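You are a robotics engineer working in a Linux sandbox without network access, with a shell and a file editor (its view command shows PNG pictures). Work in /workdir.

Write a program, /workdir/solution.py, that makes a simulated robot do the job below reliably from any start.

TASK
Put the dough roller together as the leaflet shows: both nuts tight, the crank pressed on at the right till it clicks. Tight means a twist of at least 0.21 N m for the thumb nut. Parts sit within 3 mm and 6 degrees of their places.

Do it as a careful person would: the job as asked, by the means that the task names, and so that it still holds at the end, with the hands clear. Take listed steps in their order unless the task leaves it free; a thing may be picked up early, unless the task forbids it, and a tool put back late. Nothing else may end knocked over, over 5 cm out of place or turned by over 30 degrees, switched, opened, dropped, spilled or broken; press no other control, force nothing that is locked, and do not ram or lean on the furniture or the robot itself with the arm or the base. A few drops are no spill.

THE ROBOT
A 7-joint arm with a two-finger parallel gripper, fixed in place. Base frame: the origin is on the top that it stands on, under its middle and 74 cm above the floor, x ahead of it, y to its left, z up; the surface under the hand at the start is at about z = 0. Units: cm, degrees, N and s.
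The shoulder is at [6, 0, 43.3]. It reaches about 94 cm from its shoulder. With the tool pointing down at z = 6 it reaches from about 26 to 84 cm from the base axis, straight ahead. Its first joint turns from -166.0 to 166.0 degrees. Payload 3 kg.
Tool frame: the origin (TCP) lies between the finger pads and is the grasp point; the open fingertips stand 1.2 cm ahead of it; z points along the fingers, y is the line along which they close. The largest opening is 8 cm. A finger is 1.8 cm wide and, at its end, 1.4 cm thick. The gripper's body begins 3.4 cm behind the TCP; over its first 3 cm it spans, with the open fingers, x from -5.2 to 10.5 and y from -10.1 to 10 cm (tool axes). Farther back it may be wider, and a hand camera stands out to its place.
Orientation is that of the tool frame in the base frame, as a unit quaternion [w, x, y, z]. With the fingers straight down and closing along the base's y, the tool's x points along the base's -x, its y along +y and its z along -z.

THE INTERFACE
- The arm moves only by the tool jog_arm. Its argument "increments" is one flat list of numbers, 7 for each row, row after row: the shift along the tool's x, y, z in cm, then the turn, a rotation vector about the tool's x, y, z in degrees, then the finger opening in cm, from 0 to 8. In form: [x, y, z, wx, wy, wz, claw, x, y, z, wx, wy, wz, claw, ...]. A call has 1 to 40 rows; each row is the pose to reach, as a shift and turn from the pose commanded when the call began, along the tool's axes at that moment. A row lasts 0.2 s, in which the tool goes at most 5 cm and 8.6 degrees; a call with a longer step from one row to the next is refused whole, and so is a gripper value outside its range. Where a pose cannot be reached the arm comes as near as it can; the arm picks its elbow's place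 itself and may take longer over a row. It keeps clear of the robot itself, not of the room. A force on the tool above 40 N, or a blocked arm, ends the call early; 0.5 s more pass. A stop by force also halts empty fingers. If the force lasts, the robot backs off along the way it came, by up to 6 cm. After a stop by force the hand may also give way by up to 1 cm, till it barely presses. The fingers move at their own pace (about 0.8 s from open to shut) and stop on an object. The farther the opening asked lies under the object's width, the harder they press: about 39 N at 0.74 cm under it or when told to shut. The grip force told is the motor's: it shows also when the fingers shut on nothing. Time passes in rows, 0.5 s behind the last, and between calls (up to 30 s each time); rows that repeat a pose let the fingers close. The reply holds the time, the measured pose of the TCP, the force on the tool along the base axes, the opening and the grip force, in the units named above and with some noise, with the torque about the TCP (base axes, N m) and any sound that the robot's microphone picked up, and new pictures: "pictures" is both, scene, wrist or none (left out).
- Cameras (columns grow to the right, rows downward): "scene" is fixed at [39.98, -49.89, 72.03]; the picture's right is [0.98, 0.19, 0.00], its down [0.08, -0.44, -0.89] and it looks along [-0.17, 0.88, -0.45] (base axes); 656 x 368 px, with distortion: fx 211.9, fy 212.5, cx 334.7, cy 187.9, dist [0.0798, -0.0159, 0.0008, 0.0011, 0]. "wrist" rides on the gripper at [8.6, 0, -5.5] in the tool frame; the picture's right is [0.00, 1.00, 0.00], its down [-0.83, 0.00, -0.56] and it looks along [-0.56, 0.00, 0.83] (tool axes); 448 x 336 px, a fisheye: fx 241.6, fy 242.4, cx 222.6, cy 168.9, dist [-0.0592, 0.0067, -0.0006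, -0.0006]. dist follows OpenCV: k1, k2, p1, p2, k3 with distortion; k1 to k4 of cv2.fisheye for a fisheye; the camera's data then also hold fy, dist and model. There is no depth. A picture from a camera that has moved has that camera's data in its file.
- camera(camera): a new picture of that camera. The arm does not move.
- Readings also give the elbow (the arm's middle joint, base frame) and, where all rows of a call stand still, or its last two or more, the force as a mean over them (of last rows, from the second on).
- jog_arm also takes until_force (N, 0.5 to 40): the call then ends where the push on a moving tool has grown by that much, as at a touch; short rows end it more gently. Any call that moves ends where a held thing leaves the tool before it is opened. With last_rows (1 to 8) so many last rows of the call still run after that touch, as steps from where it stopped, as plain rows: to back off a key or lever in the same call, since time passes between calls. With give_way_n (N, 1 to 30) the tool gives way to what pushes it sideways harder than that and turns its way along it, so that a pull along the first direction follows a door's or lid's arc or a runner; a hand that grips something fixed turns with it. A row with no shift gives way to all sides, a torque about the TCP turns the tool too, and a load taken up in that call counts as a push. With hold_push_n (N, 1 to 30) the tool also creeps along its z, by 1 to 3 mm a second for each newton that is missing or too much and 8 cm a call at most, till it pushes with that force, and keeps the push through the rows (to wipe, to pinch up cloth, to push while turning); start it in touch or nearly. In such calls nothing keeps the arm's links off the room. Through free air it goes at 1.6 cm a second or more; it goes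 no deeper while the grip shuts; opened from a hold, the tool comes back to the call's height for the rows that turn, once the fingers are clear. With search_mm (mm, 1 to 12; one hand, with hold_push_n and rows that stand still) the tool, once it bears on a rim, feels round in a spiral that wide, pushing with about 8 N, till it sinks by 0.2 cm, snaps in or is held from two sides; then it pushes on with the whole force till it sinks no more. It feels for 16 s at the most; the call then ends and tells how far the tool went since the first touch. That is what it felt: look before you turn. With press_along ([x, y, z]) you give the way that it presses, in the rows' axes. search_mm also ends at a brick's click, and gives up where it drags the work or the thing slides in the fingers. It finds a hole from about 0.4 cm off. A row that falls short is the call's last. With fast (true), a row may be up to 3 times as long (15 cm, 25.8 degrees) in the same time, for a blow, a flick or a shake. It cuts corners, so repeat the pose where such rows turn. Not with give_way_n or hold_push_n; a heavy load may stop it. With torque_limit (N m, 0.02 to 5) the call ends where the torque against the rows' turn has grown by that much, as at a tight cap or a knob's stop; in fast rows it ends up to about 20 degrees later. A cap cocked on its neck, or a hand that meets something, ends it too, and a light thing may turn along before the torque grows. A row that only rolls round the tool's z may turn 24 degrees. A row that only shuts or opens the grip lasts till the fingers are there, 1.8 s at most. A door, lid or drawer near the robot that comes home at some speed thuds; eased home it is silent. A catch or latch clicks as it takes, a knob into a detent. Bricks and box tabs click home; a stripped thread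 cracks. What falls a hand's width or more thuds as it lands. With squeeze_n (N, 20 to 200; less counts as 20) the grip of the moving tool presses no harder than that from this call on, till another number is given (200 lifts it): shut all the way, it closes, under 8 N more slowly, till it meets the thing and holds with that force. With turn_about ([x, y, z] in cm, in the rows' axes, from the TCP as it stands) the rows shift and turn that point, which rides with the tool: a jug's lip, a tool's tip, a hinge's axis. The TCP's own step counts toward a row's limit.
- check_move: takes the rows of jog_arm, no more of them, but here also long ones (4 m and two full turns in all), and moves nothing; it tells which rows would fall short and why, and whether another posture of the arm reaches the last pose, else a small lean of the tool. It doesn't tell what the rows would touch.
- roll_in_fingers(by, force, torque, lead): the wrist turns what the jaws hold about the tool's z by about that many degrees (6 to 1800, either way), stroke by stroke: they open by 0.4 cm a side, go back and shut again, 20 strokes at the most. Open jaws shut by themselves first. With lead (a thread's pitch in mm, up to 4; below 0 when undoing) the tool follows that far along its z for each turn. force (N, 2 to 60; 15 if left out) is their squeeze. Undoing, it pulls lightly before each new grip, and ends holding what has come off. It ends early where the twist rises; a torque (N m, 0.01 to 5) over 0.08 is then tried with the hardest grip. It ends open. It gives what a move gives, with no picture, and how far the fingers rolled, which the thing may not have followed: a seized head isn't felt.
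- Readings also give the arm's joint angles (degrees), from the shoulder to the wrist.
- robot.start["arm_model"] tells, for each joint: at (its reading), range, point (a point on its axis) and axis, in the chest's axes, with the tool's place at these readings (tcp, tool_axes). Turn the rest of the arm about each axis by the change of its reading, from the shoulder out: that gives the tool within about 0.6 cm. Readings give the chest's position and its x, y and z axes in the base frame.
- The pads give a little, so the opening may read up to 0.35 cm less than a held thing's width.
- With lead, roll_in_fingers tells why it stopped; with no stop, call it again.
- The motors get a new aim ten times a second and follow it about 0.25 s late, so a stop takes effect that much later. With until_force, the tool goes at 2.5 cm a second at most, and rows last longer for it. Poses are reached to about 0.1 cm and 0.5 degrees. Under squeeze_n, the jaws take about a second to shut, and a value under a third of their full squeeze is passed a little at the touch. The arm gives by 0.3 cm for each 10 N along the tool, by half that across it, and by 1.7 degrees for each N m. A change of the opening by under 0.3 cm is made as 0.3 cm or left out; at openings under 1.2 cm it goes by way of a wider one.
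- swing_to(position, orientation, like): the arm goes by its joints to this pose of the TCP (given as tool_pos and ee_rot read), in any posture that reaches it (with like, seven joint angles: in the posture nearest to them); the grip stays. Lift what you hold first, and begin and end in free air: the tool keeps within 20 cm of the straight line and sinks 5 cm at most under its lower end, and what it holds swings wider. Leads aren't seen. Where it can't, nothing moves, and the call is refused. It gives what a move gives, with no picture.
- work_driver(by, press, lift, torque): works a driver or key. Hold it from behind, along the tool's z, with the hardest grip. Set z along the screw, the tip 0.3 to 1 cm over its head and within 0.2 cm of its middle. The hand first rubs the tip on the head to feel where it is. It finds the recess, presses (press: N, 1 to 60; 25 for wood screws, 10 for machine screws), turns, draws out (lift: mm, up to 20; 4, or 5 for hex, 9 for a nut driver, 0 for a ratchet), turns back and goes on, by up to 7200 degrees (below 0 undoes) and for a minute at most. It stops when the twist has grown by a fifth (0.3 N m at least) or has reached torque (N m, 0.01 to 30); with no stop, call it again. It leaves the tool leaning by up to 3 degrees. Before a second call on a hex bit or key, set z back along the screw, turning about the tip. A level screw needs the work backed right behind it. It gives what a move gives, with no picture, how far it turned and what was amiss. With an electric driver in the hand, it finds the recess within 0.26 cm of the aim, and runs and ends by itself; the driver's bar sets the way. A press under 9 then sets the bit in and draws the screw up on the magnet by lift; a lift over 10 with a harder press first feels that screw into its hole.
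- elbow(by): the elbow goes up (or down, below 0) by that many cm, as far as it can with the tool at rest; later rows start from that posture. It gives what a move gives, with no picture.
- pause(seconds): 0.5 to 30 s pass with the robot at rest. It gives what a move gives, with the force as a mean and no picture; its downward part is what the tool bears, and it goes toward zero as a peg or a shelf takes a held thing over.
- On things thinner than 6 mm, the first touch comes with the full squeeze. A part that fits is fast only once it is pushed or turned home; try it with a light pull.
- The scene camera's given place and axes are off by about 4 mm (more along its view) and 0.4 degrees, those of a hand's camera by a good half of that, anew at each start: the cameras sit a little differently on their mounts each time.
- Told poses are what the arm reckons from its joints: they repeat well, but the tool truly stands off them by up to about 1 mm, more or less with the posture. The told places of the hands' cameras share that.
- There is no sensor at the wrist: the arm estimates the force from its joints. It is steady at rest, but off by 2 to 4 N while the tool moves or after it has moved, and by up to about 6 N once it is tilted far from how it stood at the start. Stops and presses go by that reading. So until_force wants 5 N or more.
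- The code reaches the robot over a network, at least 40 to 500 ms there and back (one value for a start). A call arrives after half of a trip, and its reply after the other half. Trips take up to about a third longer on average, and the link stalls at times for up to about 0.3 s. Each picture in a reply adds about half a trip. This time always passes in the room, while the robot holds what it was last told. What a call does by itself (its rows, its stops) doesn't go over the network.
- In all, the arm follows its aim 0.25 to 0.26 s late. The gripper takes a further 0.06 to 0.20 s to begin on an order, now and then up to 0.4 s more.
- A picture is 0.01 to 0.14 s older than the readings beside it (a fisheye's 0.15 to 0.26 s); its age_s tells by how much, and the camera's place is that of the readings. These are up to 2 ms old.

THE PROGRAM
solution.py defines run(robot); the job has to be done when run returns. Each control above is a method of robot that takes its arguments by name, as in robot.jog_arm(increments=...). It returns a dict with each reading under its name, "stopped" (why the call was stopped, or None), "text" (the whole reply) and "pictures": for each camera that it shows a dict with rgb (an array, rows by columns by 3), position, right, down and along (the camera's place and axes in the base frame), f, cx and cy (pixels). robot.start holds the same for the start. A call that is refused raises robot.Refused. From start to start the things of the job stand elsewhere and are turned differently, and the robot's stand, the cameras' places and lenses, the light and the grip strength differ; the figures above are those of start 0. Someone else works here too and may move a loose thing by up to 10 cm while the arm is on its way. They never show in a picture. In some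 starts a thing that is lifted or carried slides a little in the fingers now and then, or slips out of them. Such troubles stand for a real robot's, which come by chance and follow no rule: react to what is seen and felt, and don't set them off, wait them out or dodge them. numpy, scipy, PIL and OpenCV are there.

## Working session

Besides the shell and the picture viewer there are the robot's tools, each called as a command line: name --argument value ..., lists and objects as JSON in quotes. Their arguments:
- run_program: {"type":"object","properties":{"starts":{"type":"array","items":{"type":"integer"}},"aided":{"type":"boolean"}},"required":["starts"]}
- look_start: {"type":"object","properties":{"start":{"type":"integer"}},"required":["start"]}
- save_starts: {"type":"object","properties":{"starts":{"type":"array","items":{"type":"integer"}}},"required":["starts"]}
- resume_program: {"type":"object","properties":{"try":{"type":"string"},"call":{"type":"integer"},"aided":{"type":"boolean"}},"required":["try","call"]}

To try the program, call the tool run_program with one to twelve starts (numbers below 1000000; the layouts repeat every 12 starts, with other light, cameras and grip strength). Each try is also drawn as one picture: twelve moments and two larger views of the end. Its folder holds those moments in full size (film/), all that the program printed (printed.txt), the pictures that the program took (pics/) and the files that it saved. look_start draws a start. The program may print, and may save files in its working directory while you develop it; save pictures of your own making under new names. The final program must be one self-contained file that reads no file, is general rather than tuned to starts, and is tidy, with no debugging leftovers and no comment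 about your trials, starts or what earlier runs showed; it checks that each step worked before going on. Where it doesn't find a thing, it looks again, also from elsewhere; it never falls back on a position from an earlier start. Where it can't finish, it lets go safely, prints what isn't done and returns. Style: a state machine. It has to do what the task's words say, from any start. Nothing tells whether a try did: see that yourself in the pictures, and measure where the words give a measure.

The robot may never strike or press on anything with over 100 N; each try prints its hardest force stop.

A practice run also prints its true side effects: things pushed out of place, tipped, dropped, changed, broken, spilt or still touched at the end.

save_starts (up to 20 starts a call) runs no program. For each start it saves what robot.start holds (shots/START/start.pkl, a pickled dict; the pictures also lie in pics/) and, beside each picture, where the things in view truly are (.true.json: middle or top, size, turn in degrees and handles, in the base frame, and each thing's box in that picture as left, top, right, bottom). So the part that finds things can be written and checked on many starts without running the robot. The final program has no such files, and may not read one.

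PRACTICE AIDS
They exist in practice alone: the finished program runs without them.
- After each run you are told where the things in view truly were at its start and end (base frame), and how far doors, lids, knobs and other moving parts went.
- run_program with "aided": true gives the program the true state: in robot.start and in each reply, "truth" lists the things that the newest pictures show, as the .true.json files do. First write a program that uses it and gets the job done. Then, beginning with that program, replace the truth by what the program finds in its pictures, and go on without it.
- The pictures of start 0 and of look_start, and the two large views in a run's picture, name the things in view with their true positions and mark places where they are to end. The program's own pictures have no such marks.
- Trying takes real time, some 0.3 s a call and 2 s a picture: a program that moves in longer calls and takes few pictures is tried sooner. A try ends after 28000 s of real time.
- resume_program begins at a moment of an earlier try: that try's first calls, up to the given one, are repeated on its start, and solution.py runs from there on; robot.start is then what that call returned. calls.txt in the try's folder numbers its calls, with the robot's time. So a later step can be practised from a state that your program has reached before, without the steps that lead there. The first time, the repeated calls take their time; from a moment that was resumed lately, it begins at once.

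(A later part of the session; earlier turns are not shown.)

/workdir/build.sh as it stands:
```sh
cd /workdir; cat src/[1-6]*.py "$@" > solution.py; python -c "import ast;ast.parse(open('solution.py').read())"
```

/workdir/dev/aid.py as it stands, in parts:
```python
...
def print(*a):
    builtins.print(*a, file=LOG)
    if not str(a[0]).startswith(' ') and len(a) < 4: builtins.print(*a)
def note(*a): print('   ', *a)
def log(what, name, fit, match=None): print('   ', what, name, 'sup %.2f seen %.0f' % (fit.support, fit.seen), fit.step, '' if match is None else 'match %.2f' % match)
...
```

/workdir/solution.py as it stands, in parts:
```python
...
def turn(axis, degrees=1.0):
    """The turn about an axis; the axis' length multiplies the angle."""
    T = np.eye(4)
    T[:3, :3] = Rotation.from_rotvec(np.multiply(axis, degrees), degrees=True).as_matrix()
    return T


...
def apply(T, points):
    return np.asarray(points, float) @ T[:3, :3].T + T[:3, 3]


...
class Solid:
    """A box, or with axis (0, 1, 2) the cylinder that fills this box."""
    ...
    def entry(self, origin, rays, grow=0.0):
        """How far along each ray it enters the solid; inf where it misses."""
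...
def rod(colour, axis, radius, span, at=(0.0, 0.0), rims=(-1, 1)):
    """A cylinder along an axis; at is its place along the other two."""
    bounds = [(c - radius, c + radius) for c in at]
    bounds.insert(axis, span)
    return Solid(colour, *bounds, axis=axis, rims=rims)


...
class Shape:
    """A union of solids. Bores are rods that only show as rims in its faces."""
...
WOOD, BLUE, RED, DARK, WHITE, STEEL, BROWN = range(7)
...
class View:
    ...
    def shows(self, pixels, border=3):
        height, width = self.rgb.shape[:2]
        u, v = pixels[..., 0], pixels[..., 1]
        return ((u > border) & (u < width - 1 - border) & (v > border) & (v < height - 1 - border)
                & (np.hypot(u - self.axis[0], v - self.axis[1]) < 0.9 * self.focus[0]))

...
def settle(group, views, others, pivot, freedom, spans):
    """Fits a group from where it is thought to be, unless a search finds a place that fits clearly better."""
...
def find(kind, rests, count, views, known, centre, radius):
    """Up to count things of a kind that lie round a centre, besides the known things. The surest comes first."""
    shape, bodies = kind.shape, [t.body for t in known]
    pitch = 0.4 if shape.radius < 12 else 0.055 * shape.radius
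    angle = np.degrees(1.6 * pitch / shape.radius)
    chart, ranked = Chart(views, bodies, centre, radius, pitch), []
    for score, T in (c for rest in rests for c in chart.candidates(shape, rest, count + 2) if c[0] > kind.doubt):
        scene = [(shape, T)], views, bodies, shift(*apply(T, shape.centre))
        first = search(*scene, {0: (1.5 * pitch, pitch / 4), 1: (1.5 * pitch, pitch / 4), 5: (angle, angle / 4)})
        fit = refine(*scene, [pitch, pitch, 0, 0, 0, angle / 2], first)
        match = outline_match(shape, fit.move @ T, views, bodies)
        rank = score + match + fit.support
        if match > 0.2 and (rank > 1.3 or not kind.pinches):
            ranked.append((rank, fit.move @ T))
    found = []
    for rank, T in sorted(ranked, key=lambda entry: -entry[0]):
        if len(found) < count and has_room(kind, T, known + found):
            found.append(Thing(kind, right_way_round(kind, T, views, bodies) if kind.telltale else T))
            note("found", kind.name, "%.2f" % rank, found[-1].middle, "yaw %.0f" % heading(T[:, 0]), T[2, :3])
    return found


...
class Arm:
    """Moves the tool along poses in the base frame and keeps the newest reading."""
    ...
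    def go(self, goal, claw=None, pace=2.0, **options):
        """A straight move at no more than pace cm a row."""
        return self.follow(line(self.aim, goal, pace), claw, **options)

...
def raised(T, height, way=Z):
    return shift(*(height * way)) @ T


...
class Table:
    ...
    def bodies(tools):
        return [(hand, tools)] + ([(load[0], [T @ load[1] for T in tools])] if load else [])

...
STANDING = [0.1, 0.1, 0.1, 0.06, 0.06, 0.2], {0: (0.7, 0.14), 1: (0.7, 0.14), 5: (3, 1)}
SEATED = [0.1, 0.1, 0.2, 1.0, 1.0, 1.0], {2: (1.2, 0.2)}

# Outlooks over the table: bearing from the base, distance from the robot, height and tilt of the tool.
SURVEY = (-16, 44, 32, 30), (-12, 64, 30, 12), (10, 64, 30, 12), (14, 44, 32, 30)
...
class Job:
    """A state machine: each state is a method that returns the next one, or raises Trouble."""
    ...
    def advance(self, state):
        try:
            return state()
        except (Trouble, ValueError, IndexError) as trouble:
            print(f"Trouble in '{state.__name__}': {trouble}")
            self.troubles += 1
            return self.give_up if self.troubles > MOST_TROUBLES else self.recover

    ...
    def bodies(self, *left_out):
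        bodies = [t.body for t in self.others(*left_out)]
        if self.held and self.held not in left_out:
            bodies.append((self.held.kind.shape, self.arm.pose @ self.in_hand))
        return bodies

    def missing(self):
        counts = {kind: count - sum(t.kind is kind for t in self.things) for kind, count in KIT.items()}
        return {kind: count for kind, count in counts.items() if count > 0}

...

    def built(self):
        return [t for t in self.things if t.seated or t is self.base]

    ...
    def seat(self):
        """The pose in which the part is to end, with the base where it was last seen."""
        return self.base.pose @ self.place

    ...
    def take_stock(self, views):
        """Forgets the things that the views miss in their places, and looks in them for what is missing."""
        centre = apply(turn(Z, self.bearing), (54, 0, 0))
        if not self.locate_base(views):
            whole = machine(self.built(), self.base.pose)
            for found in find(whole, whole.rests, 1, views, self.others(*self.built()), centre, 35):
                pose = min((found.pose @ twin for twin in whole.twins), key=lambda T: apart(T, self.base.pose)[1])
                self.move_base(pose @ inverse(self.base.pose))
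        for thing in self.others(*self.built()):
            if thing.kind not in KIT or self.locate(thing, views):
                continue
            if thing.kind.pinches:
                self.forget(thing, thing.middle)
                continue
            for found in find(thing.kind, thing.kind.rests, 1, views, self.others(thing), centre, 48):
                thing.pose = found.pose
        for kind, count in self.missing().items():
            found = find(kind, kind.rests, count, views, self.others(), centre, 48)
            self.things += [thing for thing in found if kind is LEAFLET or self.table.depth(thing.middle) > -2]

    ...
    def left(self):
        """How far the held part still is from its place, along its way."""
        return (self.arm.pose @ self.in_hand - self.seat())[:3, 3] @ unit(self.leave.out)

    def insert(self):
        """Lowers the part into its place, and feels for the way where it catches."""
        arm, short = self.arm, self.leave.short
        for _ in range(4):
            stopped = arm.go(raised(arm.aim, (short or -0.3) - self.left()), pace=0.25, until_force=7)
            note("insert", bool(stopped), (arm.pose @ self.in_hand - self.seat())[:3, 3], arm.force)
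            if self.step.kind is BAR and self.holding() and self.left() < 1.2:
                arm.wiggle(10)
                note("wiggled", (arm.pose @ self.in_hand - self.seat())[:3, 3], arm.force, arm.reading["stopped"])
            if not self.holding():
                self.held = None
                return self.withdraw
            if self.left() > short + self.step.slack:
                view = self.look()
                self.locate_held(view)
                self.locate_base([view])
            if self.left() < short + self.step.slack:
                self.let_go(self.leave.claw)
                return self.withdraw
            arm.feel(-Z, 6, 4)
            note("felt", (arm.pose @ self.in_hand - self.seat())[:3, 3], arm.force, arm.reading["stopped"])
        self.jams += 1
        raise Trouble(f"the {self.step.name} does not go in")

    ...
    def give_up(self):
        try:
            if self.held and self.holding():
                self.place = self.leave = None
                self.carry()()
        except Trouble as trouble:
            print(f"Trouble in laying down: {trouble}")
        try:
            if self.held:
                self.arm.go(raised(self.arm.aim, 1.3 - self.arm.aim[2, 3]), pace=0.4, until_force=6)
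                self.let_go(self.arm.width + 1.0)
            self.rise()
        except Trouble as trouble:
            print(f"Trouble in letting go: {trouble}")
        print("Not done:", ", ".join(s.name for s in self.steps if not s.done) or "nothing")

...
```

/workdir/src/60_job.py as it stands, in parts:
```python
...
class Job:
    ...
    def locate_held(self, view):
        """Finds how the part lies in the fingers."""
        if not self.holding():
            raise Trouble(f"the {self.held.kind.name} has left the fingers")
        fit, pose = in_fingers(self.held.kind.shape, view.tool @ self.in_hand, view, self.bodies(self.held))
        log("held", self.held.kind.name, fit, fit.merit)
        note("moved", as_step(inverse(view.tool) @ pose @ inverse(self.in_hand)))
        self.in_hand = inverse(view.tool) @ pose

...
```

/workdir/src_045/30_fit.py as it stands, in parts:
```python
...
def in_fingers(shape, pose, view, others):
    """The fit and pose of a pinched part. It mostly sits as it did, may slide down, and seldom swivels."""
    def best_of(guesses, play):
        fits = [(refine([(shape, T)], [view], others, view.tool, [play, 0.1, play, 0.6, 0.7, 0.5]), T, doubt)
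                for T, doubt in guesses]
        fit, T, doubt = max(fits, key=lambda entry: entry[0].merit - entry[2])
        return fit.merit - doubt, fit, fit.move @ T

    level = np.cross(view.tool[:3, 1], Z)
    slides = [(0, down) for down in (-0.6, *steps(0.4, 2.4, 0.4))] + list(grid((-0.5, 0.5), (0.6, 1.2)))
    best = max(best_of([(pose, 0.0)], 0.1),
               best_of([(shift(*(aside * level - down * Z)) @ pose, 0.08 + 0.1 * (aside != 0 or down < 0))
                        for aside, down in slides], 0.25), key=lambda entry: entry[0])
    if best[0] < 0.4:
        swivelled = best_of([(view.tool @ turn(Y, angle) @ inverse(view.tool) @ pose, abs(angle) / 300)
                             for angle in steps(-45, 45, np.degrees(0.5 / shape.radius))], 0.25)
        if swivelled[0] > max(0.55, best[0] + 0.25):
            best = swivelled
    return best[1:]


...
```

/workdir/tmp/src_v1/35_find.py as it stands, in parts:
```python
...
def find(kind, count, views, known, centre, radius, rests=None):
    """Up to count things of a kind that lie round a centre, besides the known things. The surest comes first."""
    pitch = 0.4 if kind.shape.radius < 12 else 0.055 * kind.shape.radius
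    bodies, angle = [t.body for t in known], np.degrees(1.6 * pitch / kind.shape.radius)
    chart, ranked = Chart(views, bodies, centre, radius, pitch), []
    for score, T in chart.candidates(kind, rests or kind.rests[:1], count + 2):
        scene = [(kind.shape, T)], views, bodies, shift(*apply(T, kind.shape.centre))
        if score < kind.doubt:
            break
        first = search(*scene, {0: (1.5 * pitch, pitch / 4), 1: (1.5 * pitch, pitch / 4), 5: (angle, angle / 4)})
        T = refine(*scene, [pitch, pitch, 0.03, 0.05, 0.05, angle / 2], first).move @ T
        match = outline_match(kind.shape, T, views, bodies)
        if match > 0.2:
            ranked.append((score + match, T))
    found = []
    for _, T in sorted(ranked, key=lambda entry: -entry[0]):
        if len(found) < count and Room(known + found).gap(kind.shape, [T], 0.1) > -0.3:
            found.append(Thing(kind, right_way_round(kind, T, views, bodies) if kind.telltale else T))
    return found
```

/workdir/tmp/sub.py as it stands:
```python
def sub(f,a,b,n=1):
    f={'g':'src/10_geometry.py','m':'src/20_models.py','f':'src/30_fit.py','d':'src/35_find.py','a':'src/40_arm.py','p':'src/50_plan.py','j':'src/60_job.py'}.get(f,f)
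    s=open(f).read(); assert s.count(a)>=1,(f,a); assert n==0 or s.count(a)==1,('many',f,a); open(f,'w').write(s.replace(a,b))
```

```bash
cd /workdir && cat src/40_arm.py; cat dev/aid.py
```

```text
# ---------------------------------------------------------------- the arm

def tool_pose(reading):
    w, x, y, z = reading["ee_rot"]
    T = shift(*reading["tool_pos"])
    T[:3, :3] = Rotation.from_quat([x, y, z, w]).as_matrix()
    return T


class Kinematics:
    """The arm's joints as robot.start tells them, kept to postures with the elbow up."""

    MARGIN = 1.5

    def __init__(self, start):
        model = start["arm_model"]
        chest = frame(*start["chest axes"], start["chest position"])
        self.zero = np.array(model["at"])
        self.points, self.axes = apply(chest, model["point"]), unit(model["axis"]) @ chest[:3, :3].T
        self.tool = chest @ frame(*model["tool_axes"], model["tcp"])
        self.low, self.high = np.array(model["range"]).T + [[self.MARGIN], [-self.MARGIN]]
        self.skew = np.cross(np.eye(3), self.axes[:, None])
        self.shoulder = self.points[1]

    def forward(self, joints):
        """The tool's pose, and a point and the axis of each joint."""
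        angle = np.radians(joints - self.zero)[:, None, None]
        turns = np.eye(3) + np.sin(angle) * self.skew + (1 - np.cos(angle)) * (self.skew @ self.skew)
        R, t = np.eye(3), np.zeros(3)
        points, axes = np.empty((7, 3)), np.empty((7, 3))
        for i in range(7):
            points[i], axes[i] = R @ self.points[i] + t, R @ self.axes[i]
            R = R @ turns[i]
            t = points[i] - R @ self.points[i]
        T = shift(*t)
        T[:3, :3] = R
        return T @ self.tool, points, axes

    def track(self, goal, joints, settle=0.0, rounds=40):
        """The joints near these that reach the goal, or None. settle draws the elbow upright."""
        joints = np.array(joints, float)
        for count in range(rounds):
            T, points, axes = self.forward(joints)
            spin = Rotation.from_matrix(goal[:3, :3] @ T[:3, :3].T).as_rotvec()
            error = np.r_[goal[:3, 3] - T[:3, 3], 30 * spin]
            size = np.linalg.norm(error)
            if size < 0.05 and (count > 8 or not settle):
                return joints
            J = np.vstack([np.cross(axes, T[:3, 3] - points).T, 30 * axes.T])
            solve = J.T @ np.linalg.inv(J @ J.T + (0.05 + 0.3 * min(size, 10)) * np.eye(6))
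            drift = -settle * np.radians(joints) * [0, 0, 1, 0, 0.15, 0, 0] * (count < 9)
            change = solve @ error * min(1, 15 / (size + 1e-9)) + drift - solve @ (J @ drift)
            joints = np.clip(joints + np.degrees(change), self.low, self.high)
        return None

    def solve(self, goal):
        """All upright postures for the goal: they differ by a whole turn of the last joint, at most."""
        to_goal = goal[:3, 3] - 10 * goal[:3, 2] - self.shoulder
        far = np.clip((np.hypot(*to_goal[:2]) - 25) / 55, 0, 1)
        seed = np.array([heading(to_goal), 10 + 55 * far, 0, 150 - 95 * far, 0, 30 + 30 * far, 0])
        home = self.forward(seed)[0]
        roll = heading(home[:3, :2].T @ goal[:3, 0])
        for last in sorted((roll, roll - 360), key=lambda a: abs(a + 45)):
            if self.low[6] - 30 < last < self.high[6] + 30:
                joints = self.track(goal, np.clip(seed + last * np.eye(7)[6], self.low, self.high), 0.7)
                if joints is not None and abs(joints[2]) < 50 and abs(joints[4]) < 100:
                    return joints
        return None


class Trouble(Exception):
    """Something that the running state cannot mend by itself."""


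class Arm:
    """Moves the tool along poses in the base frame and keeps the newest reading."""

    def __init__(self, robot):
        self.robot, self.reading = robot, robot.start
        self.kinematics = Kinematics(robot.start)
        self.mount, self.sounds, self.offsets = np.eye(4), [], []
        self.agree()
        self.aim, self.claw = self.pose, OPEN

    def agree(self):
        """The told places of the tool and of its camera disagree by a steady shift; poses follow the camera's."""
        self.offsets.append(self.reading["pictures"]["wrist"]["position"] - (tool_pose(self.reading) @ CAMERA)[:3, 3])
        self.offset = np.mean(self.offsets, 0)

    @property
    def pose(self):
        return shift(*self.offset) @ tool_pose(self.reading)

    @property
    def joints(self):
        return np.array(self.reading["joint angles"], float)

    @property
    def width(self):
        return self.reading["grip_width"]

    @property
    def force(self):
        return np.array(self.reading["force"], float)

    def call(self, control, aim=None, **arguments):
        """Runs a control; aim is the pose that it commands, where that is known. Returns why it stopped."""
        try:
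            self.reading = getattr(self.robot, control)(**arguments)
        except self.robot.Refused as refusal:
            raise Trouble(f"{control} was refused: {refusal}")
        if self.reading.get("heard"):
            self.sounds.append(str(self.reading["heard"]))
            note("heard", self.sounds[-1])
        astray = aim is None or self.reading["stopped"] or np.any(np.greater(apart(aim, self.pose), (0.7, 3.0)))
        self.aim = self.pose if astray else aim
        return self.reading["stopped"]

    def follow(self, poses, claw=None, **options):
        """Runs one row for each pose."""
        self.claw = self.claw if claw is None else float(np.clip(claw, 0, OPEN))
        for first in range(0, len(poses), 40):
            part = poses[first:first + 40]
            rows = np.round([np.r_[as_step(inverse(self.aim) @ T), self.claw] for T in part], 4)
            if self.call("jog_arm", part[-1], increments=rows.ravel().tolist(), **options):
                break
        return self.reading["stopped"]

    def go(self, goal, claw=None, pace=2.0, **options):
        """A straight move at no more than pace cm a row."""
        return self.follow(line(self.aim, goal, pace), claw, **options)

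    def through(self, corners, claw=None, pace=2.0, **options):
        """Straight moves from one pose to the next."""
        legs = [(a, b) for a, b in zip([self.aim] + corners, corners) if max(apart(a, b)) > 0.02]
        poses = [T for a, b in legs for T in line(a, b, pace)]
        return self.follow(poses, claw, **options) if poses else None

    def swing(self, joints, splits=2):
        """Goes by the joints to a posture, in halves where the whole way is refused."""
        goal = self.kinematics.forward(joints)[0]
        x, y, z, w = Rotation.from_matrix(goal[:3, :3]).as_quat()
        try:
            return self.call("swing_to", goal, position=(goal[:3, 3] - self.offset).tolist(),
                             orientation=[w, x, y, z], like=joints.tolist())
        except Trouble:
            if not splits:
                raise
            note("split swing", self.joints, joints)
            return self.swing((self.joints + joints) / 2, splits - 1) or self.swing(joints, splits - 1)

    def feel(self, way, push, width):
        """Pushes along a way, feels round for the hole where it meets a rim, and goes on till it sinks no more."""
        return self.call("jog_arm", increments=([0.0] * 6 + [self.claw]) * 10, hold_push_n=push, search_mm=width,
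                         press_along=(way @ self.aim[:3, :3]).tolist())

    def wiggle(self, push):
        """Pushes down while it circles and swivels a little, to free what has caught on a ledge."""
        about = shift(*self.aim[:3, 3])
        poses = [about @ shift(0.18 * np.sin(3 * a), 0.18 * np.sin(4 * a)) @ turn(Z, np.sin(2 * a)) @ inverse(about)
                 @ self.aim for a in np.linspace(0, 2 * np.pi, 33)]
        return self.bear(poses, push)

    def bear(self, poses, push):
        """Runs one row for each pose while it keeps pushing down."""
        stopped = self.follow(poses, hold_push_n=push, press_along=(-Z @ self.aim[:3, :3]).tolist())
        self.aim = self.pose
        return stopped

    def grip(self, claw):
        self.follow([self.aim] * 2, claw)

    def roll(self, degrees, torque):
        """Screws what is between the fingers on or off. They end open, unless it has come off."""
        stopped = self.call("roll_in_fingers", by=degrees, lead=np.sign(degrees) * THREAD_PITCH_MM, torque=torque)
        self.claw = self.width
        return stopped

    def twist(self, degrees):
        """Turns the tool about its z and tells the torque against that turn."""
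        self.go(self.aim @ turn(Z, degrees))
        return -np.sign(degrees) * np.dot(self.reading["torque"], self.aim[:3, 2])

    def look(self):
        self.follow([self.aim], pictures="wrist")
        self.agree()
        return View(self.reading["pictures"]["wrist"], self.width, self.mount)


def line(start, goal, pace):
    step = as_step(inverse(start) @ goal)
    count = int(max(np.linalg.norm(step[:3]) / pace, np.linalg.norm(step[3:]) / min(7.0, 6 * pace))) + 1
    return [start @ from_step(step * k / count) for k in range(1, count + 1)]


# ---- dev only
import pickle
np.set_printoptions(precision=2, suppress=True, linewidth=200)
import builtins
LOG = open('log.txt', 'a', buffering=1)
def print(*a):
    builtins.print(*a, file=LOG)
    if not str(a[0]).startswith(' ') and len(a) < 4: builtins.print(*a)
def note(*a): print('   ', *a)
def log(what, name, fit, match=None): print('   ', what, name, 'sup %.2f seen %.0f' % (fit.support, fit.seen), fit.step, '' if match is None else 'match %.2f' % match)
def log_plan(st, p):
    t = p.thing
    print(st.name, 'fin' if p.lands is None else 'STG askew %.0f>%.0f to %s'%(t.kind.askew(t.pose),t.kind.askew(p.lands),p.lands[:2,3].round()) if not p.dragged else 'DRAG %s'%(p.lands-t.pose)[:2,3], 'r%.0f' % np.hypot(*t.middle[:2]), 'w', p.grip.width, p.grip.pose[:3, 3], 'lean %.0f cam%+d' % (lean(t.pose @ p.grip.pose), np.sign((t.pose @ p.grip.pose)[2, 0].round(2))), 'short', p.leave and p.leave.short, 'cost %.1f %.1f %.1f' % (p.grip.cost, p.take.cost, p.leave.cost if p.leave else 0))
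_look = Arm.look
def look(self):
    v = _look(self); self.count = getattr(self, 'count', 0) + 1
    job = JOB[0]
    pickle.dump(dict(pic=self.reading['pictures']['wrist'], tool=v.tool, opening=self.width, mount=self.mount, hue=job.hue, things=[(t.kind.name, self.pose @ job.in_hand if t is job.held else t.pose, t.seated, t is job.held) for t in job.things], truth=self.reading.get('truth')), open('v%03d.pkl' % self.count, 'wb'))
    print('    look', self.count, 't=%.0f' % self.reading['time'])
    return v
Arm.look = look
JOB = []
CALLS = open('moves.txt', 'a', buffering=1)
_call = Arm.call
def call(self, control, aim=None, **a):
    r = _call(self, control, aim, **a); g = self.reading; self.n = getattr(self, 'n', 0) + 1
    builtins.print(self.n, 't=%.1f' % g['time'], control, {k: v for k, v in a.items() if k not in ('increments', 'position', 'orientation', 'like')}, np.array(g['tool_pos']), 'F', np.array(g['force']), 'T', np.array(g['torque']), 'w', g['grip_width'], g['finger_force'], g.get('heard') or '', g['stopped'] or '', file=CALLS)
    return r
Arm.call = call
KINDS = {k.name: k for k in (BASE, BLOCK, PLAIN, DRIVE, SHELF, TOP, BAR, NUT, CRANK, REST, LEAFLET, STAND)}
class P(pickle.Pickler):
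    def persistent_id(self, o):
        if isinstance(o, Kind): return o.name
        if o is ROBOT[0]: return 'robot'
        if isinstance(o, type) and o.__name__ in globals() and globals()[o.__name__] is o and o.__module__.startswith('<'): return 'class ' + o.__name__
class U(pickle.Unpickler):
    def persistent_load(self, n): return ROBOT[0] if n == 'robot' else globals()[n[6:]] if n.startswith('class ') else KINDS[n]
ROBOT = []
RESUME = SNAP = None
def PATCH(job): pass
def run(robot):
    import glob, os
    ROBOT.append(robot)
    if robot.start['time'] > 0:
        start = os.getcwd().split('_')[-1]
        f = sorted(glob.glob('/workdir/runs/%s/s_*_%s*.pkl' % SNAP))[0]
        print('resuming', f)
        job = U(open(f, 'rb')).load(); job.arm.reading = robot.start; PATCH(job); state = getattr(job, RESUME or f.split('_', 3)[-1][:-4].split('-')[1])
    else:
        job = Job(robot); state = job.find_base
    JOB.append(job)
    n = 0
    while state:
        n += 1
        P(open('s_%.1f_%03d-%s.pkl' % (job.arm.reading['time'], n, state.__name__), 'wb')).dump(job)
        state = job.advance(state) if hasattr(job, 'advance') else state()
```

```bash
cd /workdir && cat src/50_plan.py
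```

```text
# ---------------------------------------------------------------- planning grips and ways

HOVER = 7.0
TILTS = (0, -12, 12, -22, 22, -32, 32, -43, 43, -50, 50)
YAWS = (0, 180, 90, 270, 45, 135, 225, 315)


def raised(T, height, way=Z):
    return shift(*(height * way)) @ T


def lean(tool):
    """Degrees between the fingers and straight down."""
    return angle_between(tool[:3, 2], -Z)


class Room:
    """The things as a cloud of points, to measure how close the hand and its load come to them."""

    def __init__(self, things):
        self.cloud = np.hstack([apply(t.pose, t.kind.skin).T for t in things]).astype(np.float32, order="C")

    def gaps(self, shape, poses, enough):
        """The distance of a shape from the things at each of these poses, up to enough."""
        poses = np.asarray(poses)
        R, t = poses[:, :3, :3], poses[:, :3, 3:]
        centres = R @ np.transpose([s.centre for s in shape.solids]) + t
        halves = np.abs(R) @ np.transpose([s.half for s in shape.solids]) + enough
        lows, highs = np.float32((centres - halves).min(0).T), np.float32((centres + halves).max(0).T)
        cloud, gaps = within(self.cloud, lows.min(0), highs.max(0)), np.full(len(poses), float(enough))
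        for solid, low, high in zip(shape.solids, lows, highs):
            near = within(cloud, low, high)
            if near.size:
                local = R.transpose(0, 2, 1) @ (near - t)
                index, column = np.nonzero(
                    (np.abs(local - solid.centre[:, None]) < solid.half[:, None] + enough).all(1))
                np.minimum.at(gaps, index, solid.distance(local[index, :, column]))
        return gaps

    def gap(self, shape, poses, enough):
        return self.gaps(shape, poses, enough).min()

    def arm_gap(self, kinematics, joints):
        """The same for the wrist and the forearm, taken as a row of balls."""
        tool, points, axes = kinematics.forward(joints)
        balls = [apply(tool, (0, 0, -20))] + [points[5] + along * axes[4] + aside * axes[5]
                                              for along in (0, -8, -16, -24) for aside in (0, 8)]
        balls = np.float32(balls)
        near = within(self.cloud, balls.min(0) - 8, balls.max(0) + 8)
        return min(np.linalg.norm(near - balls[..., None], axis=1).min(initial=8), balls[:, 2].min()) - 6.2


def within(cloud, low, high):
    return cloud[:, ((cloud > low[:, None]) & (cloud < high[:, None])).all(0)]


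def height_of(shape, T):
    """The height of a posed shape's lowest corner over the table."""
    return min(apply(T, s.centre)[2] - np.abs(T[2, :3]) @ s.half for s in shape.solids)


class Grip:
    """The tool's pose in the frame of a part, and the part's width there."""

    def __init__(self, pose, width, cost):
        self.pose, self.width, self.cost = pose, width, cost


def grips_for(kind, *poses):
    """The grips from above, deep and shallow, that keep the pads off the table with the part in each of these poses."""
    for point, axis, width, cost in kind.pinches:
        first = unit(np.cross(axis, X if abs(axis[2]) > 0.5 else Z))
        pads = grid((-PAD_HALF, PAD_HALF), np.multiply((-1, 1), width / 2 + PAD_THICKNESS), (-0.8, PAD_TIP))
        for sign, quarter, tilt in itertools.product((-1, 1), range(4), TILTS):
            along = apply(turn(axis, 90 * quarter + tilt), first)
            pose = frame(np.cross(sign * axis, along), sign * axis, along, point)
            tools = [T @ pose for T in poses]
            if max(map(lean, tools)) > 52 or any(abs(T[2, 1]) > 0.3 for T in tools[1:]):
                continue
            for T in poses:
                pose = raised(pose, max(0.25 - apply(T @ pose, pads)[:, 2].min(), 0), T[2, :3])
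            off = apply(inverse(pose), point)
            if abs(off[0]) < PAD_HALF and off[2] < PAD_TIP - 0.05:
                crowding = max(5.0 - kind.shape.distance(apply(pose, CAMERA[:3, 3])), 0)
                total = cost + 0.5 * np.linalg.norm(off) + lean(tools[0]) / 60 + crowding
                yield Grip(pose, width, total)
                if off[2] < 0.6:
                    yield Grip(pose @ shift(z=off[2] - 0.85), width, total + 1.0)


def tippings(kind, posture, start):
    """A posture, and the same on its edge, part of the way back to the start pose, so that it falls into it."""
    yield 0, posture
    back = unit((posture[:3, :3] @ start[2, :3]) * (1, 1, 0))
    skin = apply(posture, kind.skin)
    for tip in (10, 20, 30) if angle_between(posture[2, :3], start[2, :3]) > 45 else ():
        T = turn(np.cross(back, Z), tip)
        edge = skin[apply(T, skin)[:, 2].argmin()]
        T = shift(*edge * (1, 1, 0) - apply(T, edge)) @ T @ posture
        if (apply(T, kind.balance) - edge) @ back > 0.2:
            yield tip, T


class Stop:
    """A checked way of the hand to a part's pose.

    The hand waits at the shift out from it, in the posture joints. claw is the opening to come or go with,
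    and short is how far before the pose the hand has to let go."""

    def __init__(self, pose, out, joints, claw, cost, short=0.0):
        self.pose, self.out, self.joints, self.claw, self.cost, self.short = pose, out, joints, claw, cost, short


class Plan:
    """How to take a thing and where to leave it, carried or dragged.

    lands is the pose in which it comes to lie on the table, unless it goes to its place."""

    def __init__(self, thing, grip, take, leave, lands=None, dragged=False):
        self.thing, self.grip, self.take, self.leave, self.lands = thing, grip, take, leave, lands
        self.dragged, self.cost = dragged, grip.cost + take.cost + leave.cost


class Planner:
    """Chooses how to bring one thing to the place of a step, on the base at this pose."""

    def __init__(self, kinematics, things, thing, step, base):
        self.kinematics, self.thing, self.kind, self.step, self.base = kinematics, thing, thing.kind, step, base
        self.room = Room([t for t in things if t is not thing])
        self.known = {}

    def once(self, method, *arguments):
        """The result of a method for some poses and a grip, worked out only the first time."""
        *poses, grip = arguments
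        key = method.__name__, tuple(np.round([*poses, grip.pose], 2).ravel())
            self.known[key] = method(*arguments)

    def grips(self, *poses):
        """The grips for these poses of the part, the best first. One like a grip that has failed counts less."""
        grips = list(grips_for(self.kind, *poses))
        for grip, failed in itertools.product(grips, self.thing.failed_grips):
            grip.cost += 0.8 * np.all(np.less(apart(grip.pose, failed), (1.0, 15)))
        return sorted(grips, key=lambda g: g.cost)

    def reach(self, low, high):
        """The joints at the high pose and a cost, if the arm gets from there straight to the low one."""
        joints = self.kinematics.solve(high)
        lower = None if joints is None else self.kinematics.track(low, joints)
        if lower is None or min(self.room.arm_gap(self.kinematics, q) for q in (joints, lower)) < 0.5:
            return None, np.inf
        both = np.array([joints, lower])
        slack = np.minimum(both - self.kinematics.low, self.kinematics.high - both).min(0)
        return joints, np.maximum(1 - slack / (10, 10, 10, 12, 10, 8, 25), 0).sum() * 2

    def on_table(self, pose, grip):
        """The stop for taking or leaving the part where it rests at this pose."""
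        itself, tool = Room([Thing(self.kind, pose)]), pose @ grip.pose
        shut = hand_shape(grip.width + 0.3, True)
        if height_of(shut, tool) < 0.1 or itself.gap(shut, [tool], 0.1) < 0.1:
            return None
        for extra, penalty in ((min(1.8, OPEN - grip.width), 0.0), (1.0, 0.5)):
            hand = hand_shape(grip.width + extra, True)
            if self.room.gap(hand, [tool], 0.35) < 0.35:
                continue
            if self.kinematics.solve(tool) is None:
                return None
            back, slant = -tool[:3, 2], np.cross(tool[:3, 1], Z)
            for out, height in ((Z, HOVER), (back, HOVER), (back, HOVER / 2),
                                (unit(Z + slant), HOVER), (unit(Z - slant), HOVER)):
                heights = steps(0, height, 1.2)
                way = [raised(tool, h, out) for h in heights]
                gap = min(self.room.gap(hand, way, 1.2), itself.gap(hand, way, 0.4) * 3)
                if gap >= 0.35 and self.clears(pose, heights[:, None] * out) > 0.35:
                    joints, cost = self.reach(tool, way[-1])
                    if joints is not None:
                        cost += penalty + 1.2 - gap + (HOVER - height) / 7 + 1 - out[2]
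                        return Stop(pose, out * height, joints, grip.width + extra, cost)
        return None

    def clears(self, pose, shifts, enough=0.7):
        """The part's gap at the end of these shifts, or 0 if it comes close to anything anew."""
        gaps = self.room.gaps(self.kind.shape, [shift(*s) @ pose for s in shifts], enough)
        near = np.minimum(gaps, 0.7)
        return gaps[-1] * np.all(near > np.maximum.accumulate(near) - 0.15)

    def lift(self, grip, out, inward):
        """The corners of the way up with the part: no higher than needed, and by the shift inward if there is room."""
        tool, rises = self.thing.pose @ grip.pose, (0.35, 0.65, 1.0) if out[2] == HOVER else (1.0,)
        for aside, rise in itertools.product((inward, 0.5 * inward, 0.0), rises):
            shifts = np.linspace(0.15 * out, rise * out + aside, 8)
            way = [shift(*s) @ tool for s in shifts]
            if (self.clears(self.thing.pose, shifts) > 0.6 and self.reach(way[0], way[-1])[0] is not None
                    and self.room.gap(hand_shape(grip.width, True), way, 0.6) >= 0.6):
                return [way[0], way[-1]]
        return [shift(*out) @ tool]

    def in_place(self, grip):
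        """The best stop for putting the part in its place with this grip."""
        poses = [self.base @ self.step.place @ twin for twin in self.kind.twins]
        stops = [self.into(pose, grip) for pose in poses if lean(pose @ grip.pose) < 50]
        return min(filter(None, stops), key=lambda s: s.cost, default=None)

    def into(self, pose, grip):
        """The stop for putting the part in its place at this very pose."""
        tool, way, claw = pose @ grip.pose, self.base[:3, :3] @ self.step.way, np.clip(grip.width + 0.6, 1.3, OPEN)
        hand = hand_shape(claw, True)
        heights = np.r_[0, 0.3, 0.6, 0.75, steps(1.2, self.step.guided + 1.0, 0.8)]
        gaps = np.minimum.accumulate(self.room.gaps(hand, [raised(tool, h, way) for h in heights], 1.0)[::-1])[::-1]
        costs = np.interp(gaps, (0.08, 0.3, 1.0), (3.0, 0.5, 0.0)) + np.interp(heights, (0, 1, 6), (0, 1.2, 4))
        costs[(gaps < 0.08) | (heights > self.step.falls)] = np.inf
        short = heights[costs.argmin()]
        if np.isinf(costs.min()) or height_of(hand, tool) < 0.3:
            return None
        joints, cost = self.reach(raised(tool, short, way), raised(tool, heights[-1], way))
        cost += costs.min() + abs(tool[2, 1])
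        return None if joints is None else Stop(pose, heights[-1] * way, joints, claw, cost, short)

    def direct(self, start, bound=np.inf):
        """The best plan that brings the part from the start pose to its place in one grip."""
        best = None
        for grip in self.grips(start):
            if grip.cost >= bound:
                break
            leave = self.once(self.in_place, grip)
            take = leave and grip.cost + leave.cost < bound and self.once(self.on_table, start, grip)
            if take and grip.cost + leave.cost + take.cost < bound:
                best = Plan(self.thing, grip, take, leave)
                bound = best.cost
        return best

    def layings(self, posture, spot):
        """The moves that bring a posture to a spot of the table with room round it."""
        moves = [shift(*spot) @ turn(Z, heading(spot) + yaw) for yaw in YAWS]
        return [T for T in moves if self.room.gap(self.kind.shape, [T @ posture], 1.5) >= 1.5]

    def transfers(self, start, posture, spot):
        """Plans that lay the part from the start pose down in a posture at a spot, the best for each way round."""
        options = []
        for tip, tipped in tippings(self.kind, posture, start):
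            grips = (g for g in self.grips(start, tipped) if self.once(self.on_table, start, g))
            options += [(grip, tipped, tip / 25) for grip in itertools.islice(grips, 6)]
        options.sort(key=lambda option: option[0].cost + option[2])
        for move in self.layings(posture, spot) if options else ():
            for grip, tipped, penalty in options:
                leave = self.on_table(move @ tipped, grip)
                if leave:
                    leave.cost += penalty
                    yield Plan(self.thing, grip, self.once(self.on_table, start, grip), leave, move @ posture)
                    break

    def by_way_of(self, start, postures, spots, onward):
        """The best transfer to the first of the spots from which onward finds a plan."""
        for spot in spots:
            plans = sorted((p for T in postures for p in self.transfers(start, T, spot)), key=lambda p: p.cost)
            pairs = ((plan, onward(plan.lands, spot)) for plan in plans)
            pairs = list(itertools.islice((pair for pair in pairs if pair[1]), 3))
            if pairs:
                plan, then = min(pairs, key=lambda pair: pair[0].cost + pair[1].cost)
                plan.cost += then.cost
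                return plan
        return None

    def onward(self, start, spot):
        """A plan that goes on with the part from a spot: to its place, or nearer to upright."""
        return self.direct(start) or self.righted(start, [spot])

    def righted(self, start, spots):
        """A plan that lays the part down a quarter turn nearer to upright."""
        askew = self.kind.askew
        postures = [T for T in self.kind.postures
                    if askew(T) < askew(start) - 45 and angle_between(T[2, :3], start[2, :3]) < 110]
        return self.by_way_of(start, postures, spots, self.onward)

    def staged(self, spots):
        """A plan that lays the part down nearer to upright, or else as it lies but handier."""
        start = self.thing.pose
        same = max(self.kind.postures, key=lambda T: T[2, :3] @ start[2, :3])
        return self.righted(start, spots) or self.by_way_of(start, [same], spots, self.onward)

    def anywhere(self, grip, spots):
        """A stop for laying the part down as it is held."""
        postures = sorted((T for T in self.kind.postures if lean(T @ grip.pose) < 60), key=self.kind.askew)
        for drop, posture, spot in itertools.product((0, 0.8), postures, spots):
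            stops = [self.on_table(raised(move @ posture, drop), grip) for move in self.layings(posture, spot)]
            if any(stops):
                return min(filter(None, stops), key=lambda s: s.cost)
        return None

    def cleared(self, spots):
        """A plan that takes the part in any way at all and lays it down in the open."""
        start = self.thing.pose
        for grip in itertools.islice((g for g in self.grips(start) if self.once(self.on_table, start, g)), 4):
            leave = self.anywhere(grip, spots)
            if leave:
                return Plan(self.thing, grip, self.on_table(start, grip), leave, self.kind.grounded(leave.pose))
        return None

    def slides(self, pose, table):
        """The straight ways, as rows of shifts, along which the part slides clear of everything. Short ones first."""
        axis = Z if self.kind.spin is None else pose[:3, :3] @ self.kind.spin
        yaws = range(0, 360, 30) if abs(axis[2]) > 0.5 else (heading(axis), heading(-axis))  # across, it would roll
        for length, yaw in itertools.product((3, 6, 9, 13), yaws):
            shifts = steps(0, length, 0.75)[:, None] * turn(Z, yaw)[:3, 0]
            if table.depth(apply(pose, self.kind.balance) + shifts[-1]) > 4 and self.clears(pose, shifts, 1.0) > 0.7:
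                yield shifts

    def helpful_slides(self, table):
        """Those slides after which the fingers get at the part, and then those after which they need one more."""
        start, grips = self.thing.pose, self.grips(self.thing.pose)

        @functools.lru_cache(None)
        def handy(x, y):
            return any(self.on_table(shift(x, y) @ start, grip) for grip in grips[::len(grips) // 20 + 1])

        slides = list(self.slides(start, table))
        yield from (shifts for shifts in slides if handy(*shifts[-1, :2]))
        for shifts in slides[::-1]:
            ends = (shifts[-1] + then[-1] for then in self.slides(shift(*shifts[-1]) @ start, table))
            if any(handy(*3 * np.rint(end[:2] / 3)) for end in ends):
                yield shifts

    def press_points(self, way):
        """Points on top of the part at which a pull along the way does not tip it over."""
        skin, middle = apply(self.thing.pose, self.kind.skin), apply(self.thing.pose, self.kind.balance)
        ahead = (skin - middle) @ way
        foot, front = ahead[skin[:, 2] < skin[:, 2].min() + 0.15], ahead.max()
        for lead in (0, -0.5 * front, 0.45 * front, max(front - 2, 0.6 * front)):
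            off = np.linalg.norm((skin - middle - lead * way)[:, :2], axis=1)
            near = skin[off < off.min() + 0.6]
            top = near[near[:, 2] > near[:, 2].max() - 0.1].mean(0)
            if foot.min() - 0.1 < (top - middle) @ way < foot.max() - 0.8 * top[2]:
                yield top

    def presses(self, way):
        """Grips that set the shut fingers on such a point or, to reach farther, one of the open fingers."""
        stances = [(0.0, 0, 0, yaw) for yaw in YAWS]
        stances += itertools.product((0.0,), YAWS, (20, 35, 50), (0, 180))
        stances += itertools.product((OPEN,), (-25, 25, -40, 40), (34, 42, 48), (0, 180))
        for top, (claw, aside, tilt, yaw) in itertools.product(self.press_points(way), stances):
            tool = turn(Z, heading(top - self.kinematics.shoulder) + aside) @ turn(Y, -tilt) @ turn(Z, yaw) @ DOWN
            across = (np.sign(tool[:3, 1] @ top) * (claw / 2 + 1.2),) if claw else (-1.4, 1.4)
            tips = apply(tool, grid((-PAD_HALF, PAD_HALF), across, (PAD_TIP,)))
            tip = tips[tips[:, 2] < tips[:, 2].min() + 0.01].mean(0)
            yield Grip(inverse(self.thing.pose) @ shift(*top - tip) @ tool, claw, 0.0)

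    def dragged(self, table):
        """A plan that draws the part into the open under a fingertip."""
        start = self.thing.pose
        for shifts in itertools.islice(self.helpful_slides(table), 24):
            for grip in self.presses(unit(shifts[-1])):
                take, lands = self.once(self.onto, start, grip), shift(*shifts[-1]) @ start
                way = [shift(*s) @ start @ grip.pose for s in shifts]
                if take and self.room.gap(hand_shape(grip.width, True), way, 0.4) >= 0.4:
                    leave = self.onto(lands, grip)
                    if leave and self.kinematics.track(way[-1], take.joints) is not None:
                        return Plan(self.thing, grip, take, leave, lands, dragged=True)
        return None

    def onto(self, pose, grip):
        """The stop for setting a fingertip on the part."""
        tool, hand = pose @ grip.pose, hand_shape(grip.width, True)
        if height_of(hand, tool) > 0.4 and self.room.gap(hand, [tool], 0.4) >= 0.4:
            for out in (HOVER * Z, -HOVER * tool[:3, 2]):
                way = [shift(*s) @ tool for s in np.linspace(0.15 * out, out, 7)]
                joints, cost = self.reach(tool, way[-1]) if self.room.gap(hand, way, 0.4) >= 0.4 else (None, 0)
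                if joints is not None:
                    return Stop(pose, out, joints, grip.width, cost)
        return None


class Table:
    """The part of the table's top that the views show."""

    def __init__(self, views, things, centre):
        chart = Chart(views, [t.body for t in things], centre, 50, 1.0)
        patches, _ = ndimage.label(ndimage.binary_opening(chart.level(0, WOOD) > 0.6, np.ones((3, 3))))
        parts = np.float32([t.middle[:2] for t in things if t.kind not in (STAND, LEAFLET)])
        wood = chart.cells[patches == np.bincount(patches[patches > 0], minlength=2)[1:].argmax() + 1]
        self.outline, self.used = cv2.convexHull(np.float32(np.vstack([wood, parts]))), cv2.convexHull(parts)

    def depth(self, point):
        """How far a point lies inside the edge, and inside the surroundings of the parts: walls may stand beyond."""
        edge, used = (cv2.pointPolygonTest(hull, tuple(map(float, point[:2])), True)
                      for hull in (self.outline, self.used))
        return min(edge, used + 18)

    def spots(self, things, count=10):
        """Free spots between the things, the handiest first."""
        cloud, spots = Room(things).cloud[:2, ::3].T, []
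        cells = [(p, np.linalg.norm(cloud - p, axis=1).min()) for p in grid(*[steps(-90, 90, 3)] * 2)
                 if self.depth(p) > 7]
        for p, room in sorted(cells, key=lambda cell: abs(np.linalg.norm(cell[0]) - 56) / 5 - min(cell[1], 11)):
            if room > 3 and all(np.linalg.norm(p - spot[:2]) > 5 for spot in spots):
                spots.append(np.r_[p, 0])
        return spots[:count]


def route(kinematics, room, start, goal, hand, load, lowest):
    """The lowest way between two postures: straight legs up, a swing, and straight legs down. None if there is none.

    load is the shape in the hand with its pose in the tool frame, and lowest the least height of the swing."""
    def bodies(tools):
        return [(hand, tools)] + ([(load[0], [T @ load[1] for T in tools])] if load else [])

    def free(tools, margin, floor):
        return all(room.gap(shape, poses, 0.1 + max(margin, 0)) >= margin
                   and min(height_of(shape, T) for T in poses) > floor for shape, poses in bodies(tools))

    def climbs(joints, margin):
        low = kinematics.forward(joints)[0]
        inward = unit(low[:3, 3] * (1, 1, 0)) * np.sign(55 - np.hypot(*low[:2, 3]))
        for rise in (0, 1.5, 4, 7, 11, 16, 23):
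            for aside, early in ((0, 0), (4, 0), (8, 0), (3, 1), (14, 0), (6, 1)):
                moved = raised(low, aside, inward)
                legs = [moved] * early + [raised(moved, max(lowest - low[2, 3], 0) + rise)]
                high = kinematics.track(legs[-1], joints) if free(legs[-1:], 1.5, 1.5) else None
                if high is not None and free([T for a, b in zip([low] + legs, legs) for T in line(a, b, 1.0)],
                                             margin, -1.0):
                    yield rise + rise ** 2 / 10 + 15 * (aside > 0) + aside, legs, high
                    break

    tight = min(room.gap(shape, poses, 0.3) for shape, poses in bodies([kinematics.forward(start)[0]])) - 0.18
    pairs = itertools.product(climbs(start, tight), climbs(goal, 0.12))
    for (_, up, first), (_, down, last) in sorted(pairs, key=lambda pair: 1.2 * pair[0][0] + pair[1][0]):
        count = int(max(apart(up[-1], down[-1])[0] / 1.5, np.abs(last - first).max() / 5)) + 2
        postures = np.linspace(first, last, count)
        if (all(free([kinematics.forward(q)[0] for q in postures[k:k + 4]], 1.5, 1.5) for k in range(0, count, 4))
                and all(room.arm_gap(kinematics, q) > 0.5 for q in postures[::2])):
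            return up, last, down[-2::-1] + [kinematics.forward(goal)[0]]
    return None
```

```bash
cd /workdir && cat tmp/sub.py && cat > tmp/e1.py <<'EOF'
exec(open('/workdir/tmp/sub.py').read())
sub('j', '''            stopped = arm.go(raised(arm.aim, (short or -0.3) - self.left()), pace=0.25, until_force=7)
            note("insert", bool(stopped), (arm.pose @ self.in_hand - self.seat())[:3, 3], arm.force)
''', '''            arm.go(raised(arm.aim, (short or -0.3) - self.left()), pace=0.25, until_force=7)
            note("insert", bool(arm.reading["stopped"]), (arm.pose @ self.in_hand - self.seat())[:3, 3], arm.force)
''')
sub('a', '''"""All upright postures for the goal: they differ by a whole turn of the last joint, at most."""''',
 '''"""The joints of an upright posture that reaches the goal, or None."""''')
sub('a', '''    @property
    def force(self):
        return np.array(self.reading["force"], float)

''', '')
sub('d', '''    for rank, T in sorted(ranked, key=lambda entry: -entry[0]):''', '''    for _, T in sorted(ranked, key=lambda entry: -entry[0]):''')
sub('d', '''"%.2f" % rank, found''', '''"%.2f" % _, found''')
sub('a', '''    """Something that the running state cannot mend by itself."""
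''', '''    """Something that the running state cannot mend by itself."""


FAULTS = Trouble, ValueError, IndexError  # the last two come from pictures that show nothing to fit
''')
sub('j', '''        except (Trouble, ValueError, IndexError) as trouble:''', '''        except FAULTS as trouble:''')
sub('j', '''        except Trouble as trouble:
            print(f"Trouble in laying down''', '''        except FAULTS as trouble:
            print(f"Trouble in laying down''')
sub('j', '''        except Trouble as trouble:
            print(f"Trouble in letting go''', '''        except FAULTS as trouble:
            print(f"Trouble in letting go''')
EOF
python tmp/e1.py
cat >> dev/aid.py <<'EOF'
Arm.force = property(lambda self: np.array(self.reading["force"], float))
EOF
cat > final.py <<'EOF'
import glob, re, ast
text = ''.join(open(f).read() for f in sorted(glob.glob('/workdir/src/[1-6]*.py')))
lines = [l for l in text.split('\n') if not re.match(r'\s*(note|log|log_plan)\(', l)]
text = '\n'.join(lines)
ast.parse(text)
open('/workdir/solution.py', 'w').write(text)
for i, l in enumerate(lines, 1):
    if len(l) > 120: print(i, len(l), l)
EOF
python final.py; python -m pyflakes solution.py 2>&1 | head; grep -n "note\|log(" solution.py | head; head -5 solution.py
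```

```text
def sub(f,a,b,n=1):
    f={'g':'src/10_geometry.py','m':'src/20_models.py','f':'src/30_fit.py','d':'src/35_find.py','a':'src/40_arm.py','p':'src/50_plan.py','j':'src/60_job.py'}.get(f,f)
    s=open(f).read(); assert s.count(a)>=1,(f,a); assert n==0 or s.count(a)==1,('many',f,a); open(f,'w').write(s.replace(a,b))
267 122 STAND_SHAPE = Shape([Solid(DARK, (-5.0, 14.6), (-13.5, 21.8), (6.2, 10.2)), rod(WHITE, 2, 8.0, (10.0, 36.0), (6.0, 0.0))],
1846 122             self.things += find(kind, kind.rests[:1], count, views, self.things, apply(turn(Z, self.bearing), 54 * X), 48)
2103 121             fit = settle([nut.body], [view], self.bodies(nut), nut.pose, [0.1, 0.1, 0.4, 0.3, 0.3, 0.1], {2: (0.8, 0.1)})
python3.13: No module named pyflakes
244:TONE = np.log(PALETTE + 30) @ OPPONENT.T
745:    return np.log(view.smooth + 12) @ OPPONENT.T
import copy
import functools
import itertools

import cv2
```

```bash
cd /workdir && cat > tmp/e2.py <<'EOF'
exec(open('/workdir/tmp/sub.py').read())
sub('m', '''STAND_SHAPE = Shape([Solid(DARK, (-5.0, 14.6), (-13.5, 21.8), (6.2, 10.2)), rod(WHITE, 2, 8.0, (10.0, 36.0), (6.0, 0.0))],
                    pitch=0.8)''', '''STAND_SHAPE = Shape([Solid(DARK, (-5.0, 14.6), (-13.5, 21.8), (6.2, 10.2)),
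                     rod(WHITE, 2, 8.0, (10.0, 36.0), (6.0, 0.0))], pitch=0.8)''')
sub('j', '''        for kind, count in self.missing().items():
            self.things += find(kind, kind.rests[:1], count, views, self.things, apply(turn(Z, self.bearing), 54 * X), 48)
''', '''        for kind, count in self.missing().items():
            self.things += find(kind, kind.rests[:1], count, views, self.things, self.centre(), 48)
''')
sub('j', '''        centre = apply(turn(Z, self.bearing), (54, 0, 0))
''', '''        centre = self.centre()
''')
sub('j', '''    def built(self):
''', '''    def centre(self):
        """The middle of the region in which things are looked for."""
        return apply(turn(Z, self.bearing), 54 * X)

    def built(self):
''')
sub('j', '''            fit = settle([nut.body], [view], self.bodies(nut), nut.pose, [0.1, 0.1, 0.4, 0.3, 0.3, 0.1], {2: (0.8, 0.1)})
''', '''            fit = settle([nut.body], [view], self.bodies(nut), nut.pose, *ON_THREAD)
''')
sub('j', '''SEATED = [0.1, 0.1, 0.2, 1.0, 1.0, 1.0], {2: (1.2, 0.2)}
''', '''SEATED = [0.1, 0.1, 0.2, 1.0, 1.0, 1.0], {2: (1.2, 0.2)}
ON_THREAD = [0.1, 0.1, 0.4, 0.3, 0.3, 0.1], {2: (0.8, 0.1)}
''')
sub('g', '''import copy
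''', '''"""Puts the dough roller together as its leaflet shows.

The parts are found and measured by fitting their shapes to pictures of the wrist camera. Poses are 4 x 4 matrices
in the base frame; lengths are in cm and angles in degrees. The state machine that does the job is the class Job."""

import copy
''')
EOF
python tmp/e2.py; python final.py
cat > tmp/unused.py <<'EOF'
import ast, re, collections
src = open('/workdir/solution.py').read(); tree = ast.parse(src)
words = collections.Counter(re.findall(r'[A-Za-z_]\w*', src))
defs = set()
for n in ast.walk(tree):
    if isinstance(n, (ast.FunctionDef, ast.ClassDef)): defs.add(n.name)
    if isinstance(n, ast.Attribute) and isinstance(n.ctx, ast.Store): defs.add(n.attr)
    if isinstance(n, ast.Name) and isinstance(n.ctx, ast.Store): defs.add(n.id)
print('once', [d for d in defs if words[d] < 2])
loads = {n.attr for n in ast.walk(tree) if isinstance(n, ast.Attribute) and isinstance(n.ctx, ast.Load)}
print('attrs never loaded', {n.attr for n in ast.walk(tree) if isinstance(n, ast.Attribute) and isinstance(n.ctx, ast.Store)} - loads)
for f in ast.walk(tree):
    if isinstance(f, ast.FunctionDef):
        st = {n.id for n in ast.walk(f) if isinstance(n, ast.Name) and isinstance(n.ctx, ast.Store)} | {a.arg for a in f.args.args}
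        ld = {n.id for n in ast.walk(f) if isinstance(n, ast.Name) and isinstance(n.ctx, ast.Load)}
        if st - ld - {'_', 'self'}: print(f.name, st - ld - {'_', 'self'})
import builtins
allst = {n.id for n in ast.walk(tree) if isinstance(n, ast.Name) and isinstance(n.ctx, ast.Store)} | defs | {a.arg for n in ast.walk(tree) if isinstance(n, ast.arguments) for a in n.args + [x for x in (n.vararg, n.kwarg) if x]} | {(a.asname or a.name) for n in ast.walk(tree) if isinstance(n, (ast.Import, ast.ImportFrom)) for a in n.names} | {n.name for n in ast.walk(tree) if isinstance(n, ast.ExceptHandler)}
print('undefined', {n.id for n in ast.walk(tree) if isinstance(n, ast.Name) and isinstance(n.ctx, ast.Load)} - allst - set(dir(builtins)))
EOF
python tmp/unused.py; sh build.sh dev/aid.py; python -c "
import time;t=time.time();exec(open('/workdir/solution.py').read().split('# ---- dev only')[0]);print(time.time()-t)"
```

```text
once []
attrs never loaded set()
locate_held {'fit'}
undefined set()
0.45977091789245605
```

```bash
cd /workdir && cat > tmp/e3.py <<'EOF'
exec(open('/workdir/tmp/sub.py').read())
sub('j', '''        fit, pose = in_fingers(self.held.kind.shape, view.tool @ self.in_hand, view, self.bodies(self.held))
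        log("held", self.held.kind.name, fit, fit.merit)
''', '''        pose = in_fingers(self.held.kind.shape, view.tool @ self.in_hand, view, self.bodies(self.held))
''')
sub('f', '''"""The fit and pose of a pinched part.''', '''"""The pose of a pinched part.''')
sub('f', '''        return fit.merit - doubt, fit, fit.move @ T
''', '''        note("held", "sup %.2f seen %.0f merit %.2f doubt %.2f" % (fit.support, fit.seen, fit.merit, doubt))
        return fit.merit - doubt, fit.move @ T
''')
sub('f', '''    return best[1:]
''', '''    return best[1]
''')
EOF
python tmp/e3.py; python final.py; python tmp/unused.py; sh build.sh dev/aid.py; grep -n "in_fingers" -r src dev/*.py | head
```

```text
once []
attrs never loaded set()
undefined set()
src/40_arm.py:176:        stopped = self.call("roll_in_fingers", by=degrees, lead=np.sign(degrees) * THREAD_PITCH_MM, torque=torque)
src/30_fit.py:214:def in_fingers(shape, pose, view, others):
src/60_job.py:209:        pose = in_fingers(self.held.kind.shape, view.tool @ self.in_hand, view, self.bodies(self.held))
dev/x3.py:13:        s=arm.call('roll_in_fingers', by=1800, lead=1.25, torque=0.3)
```

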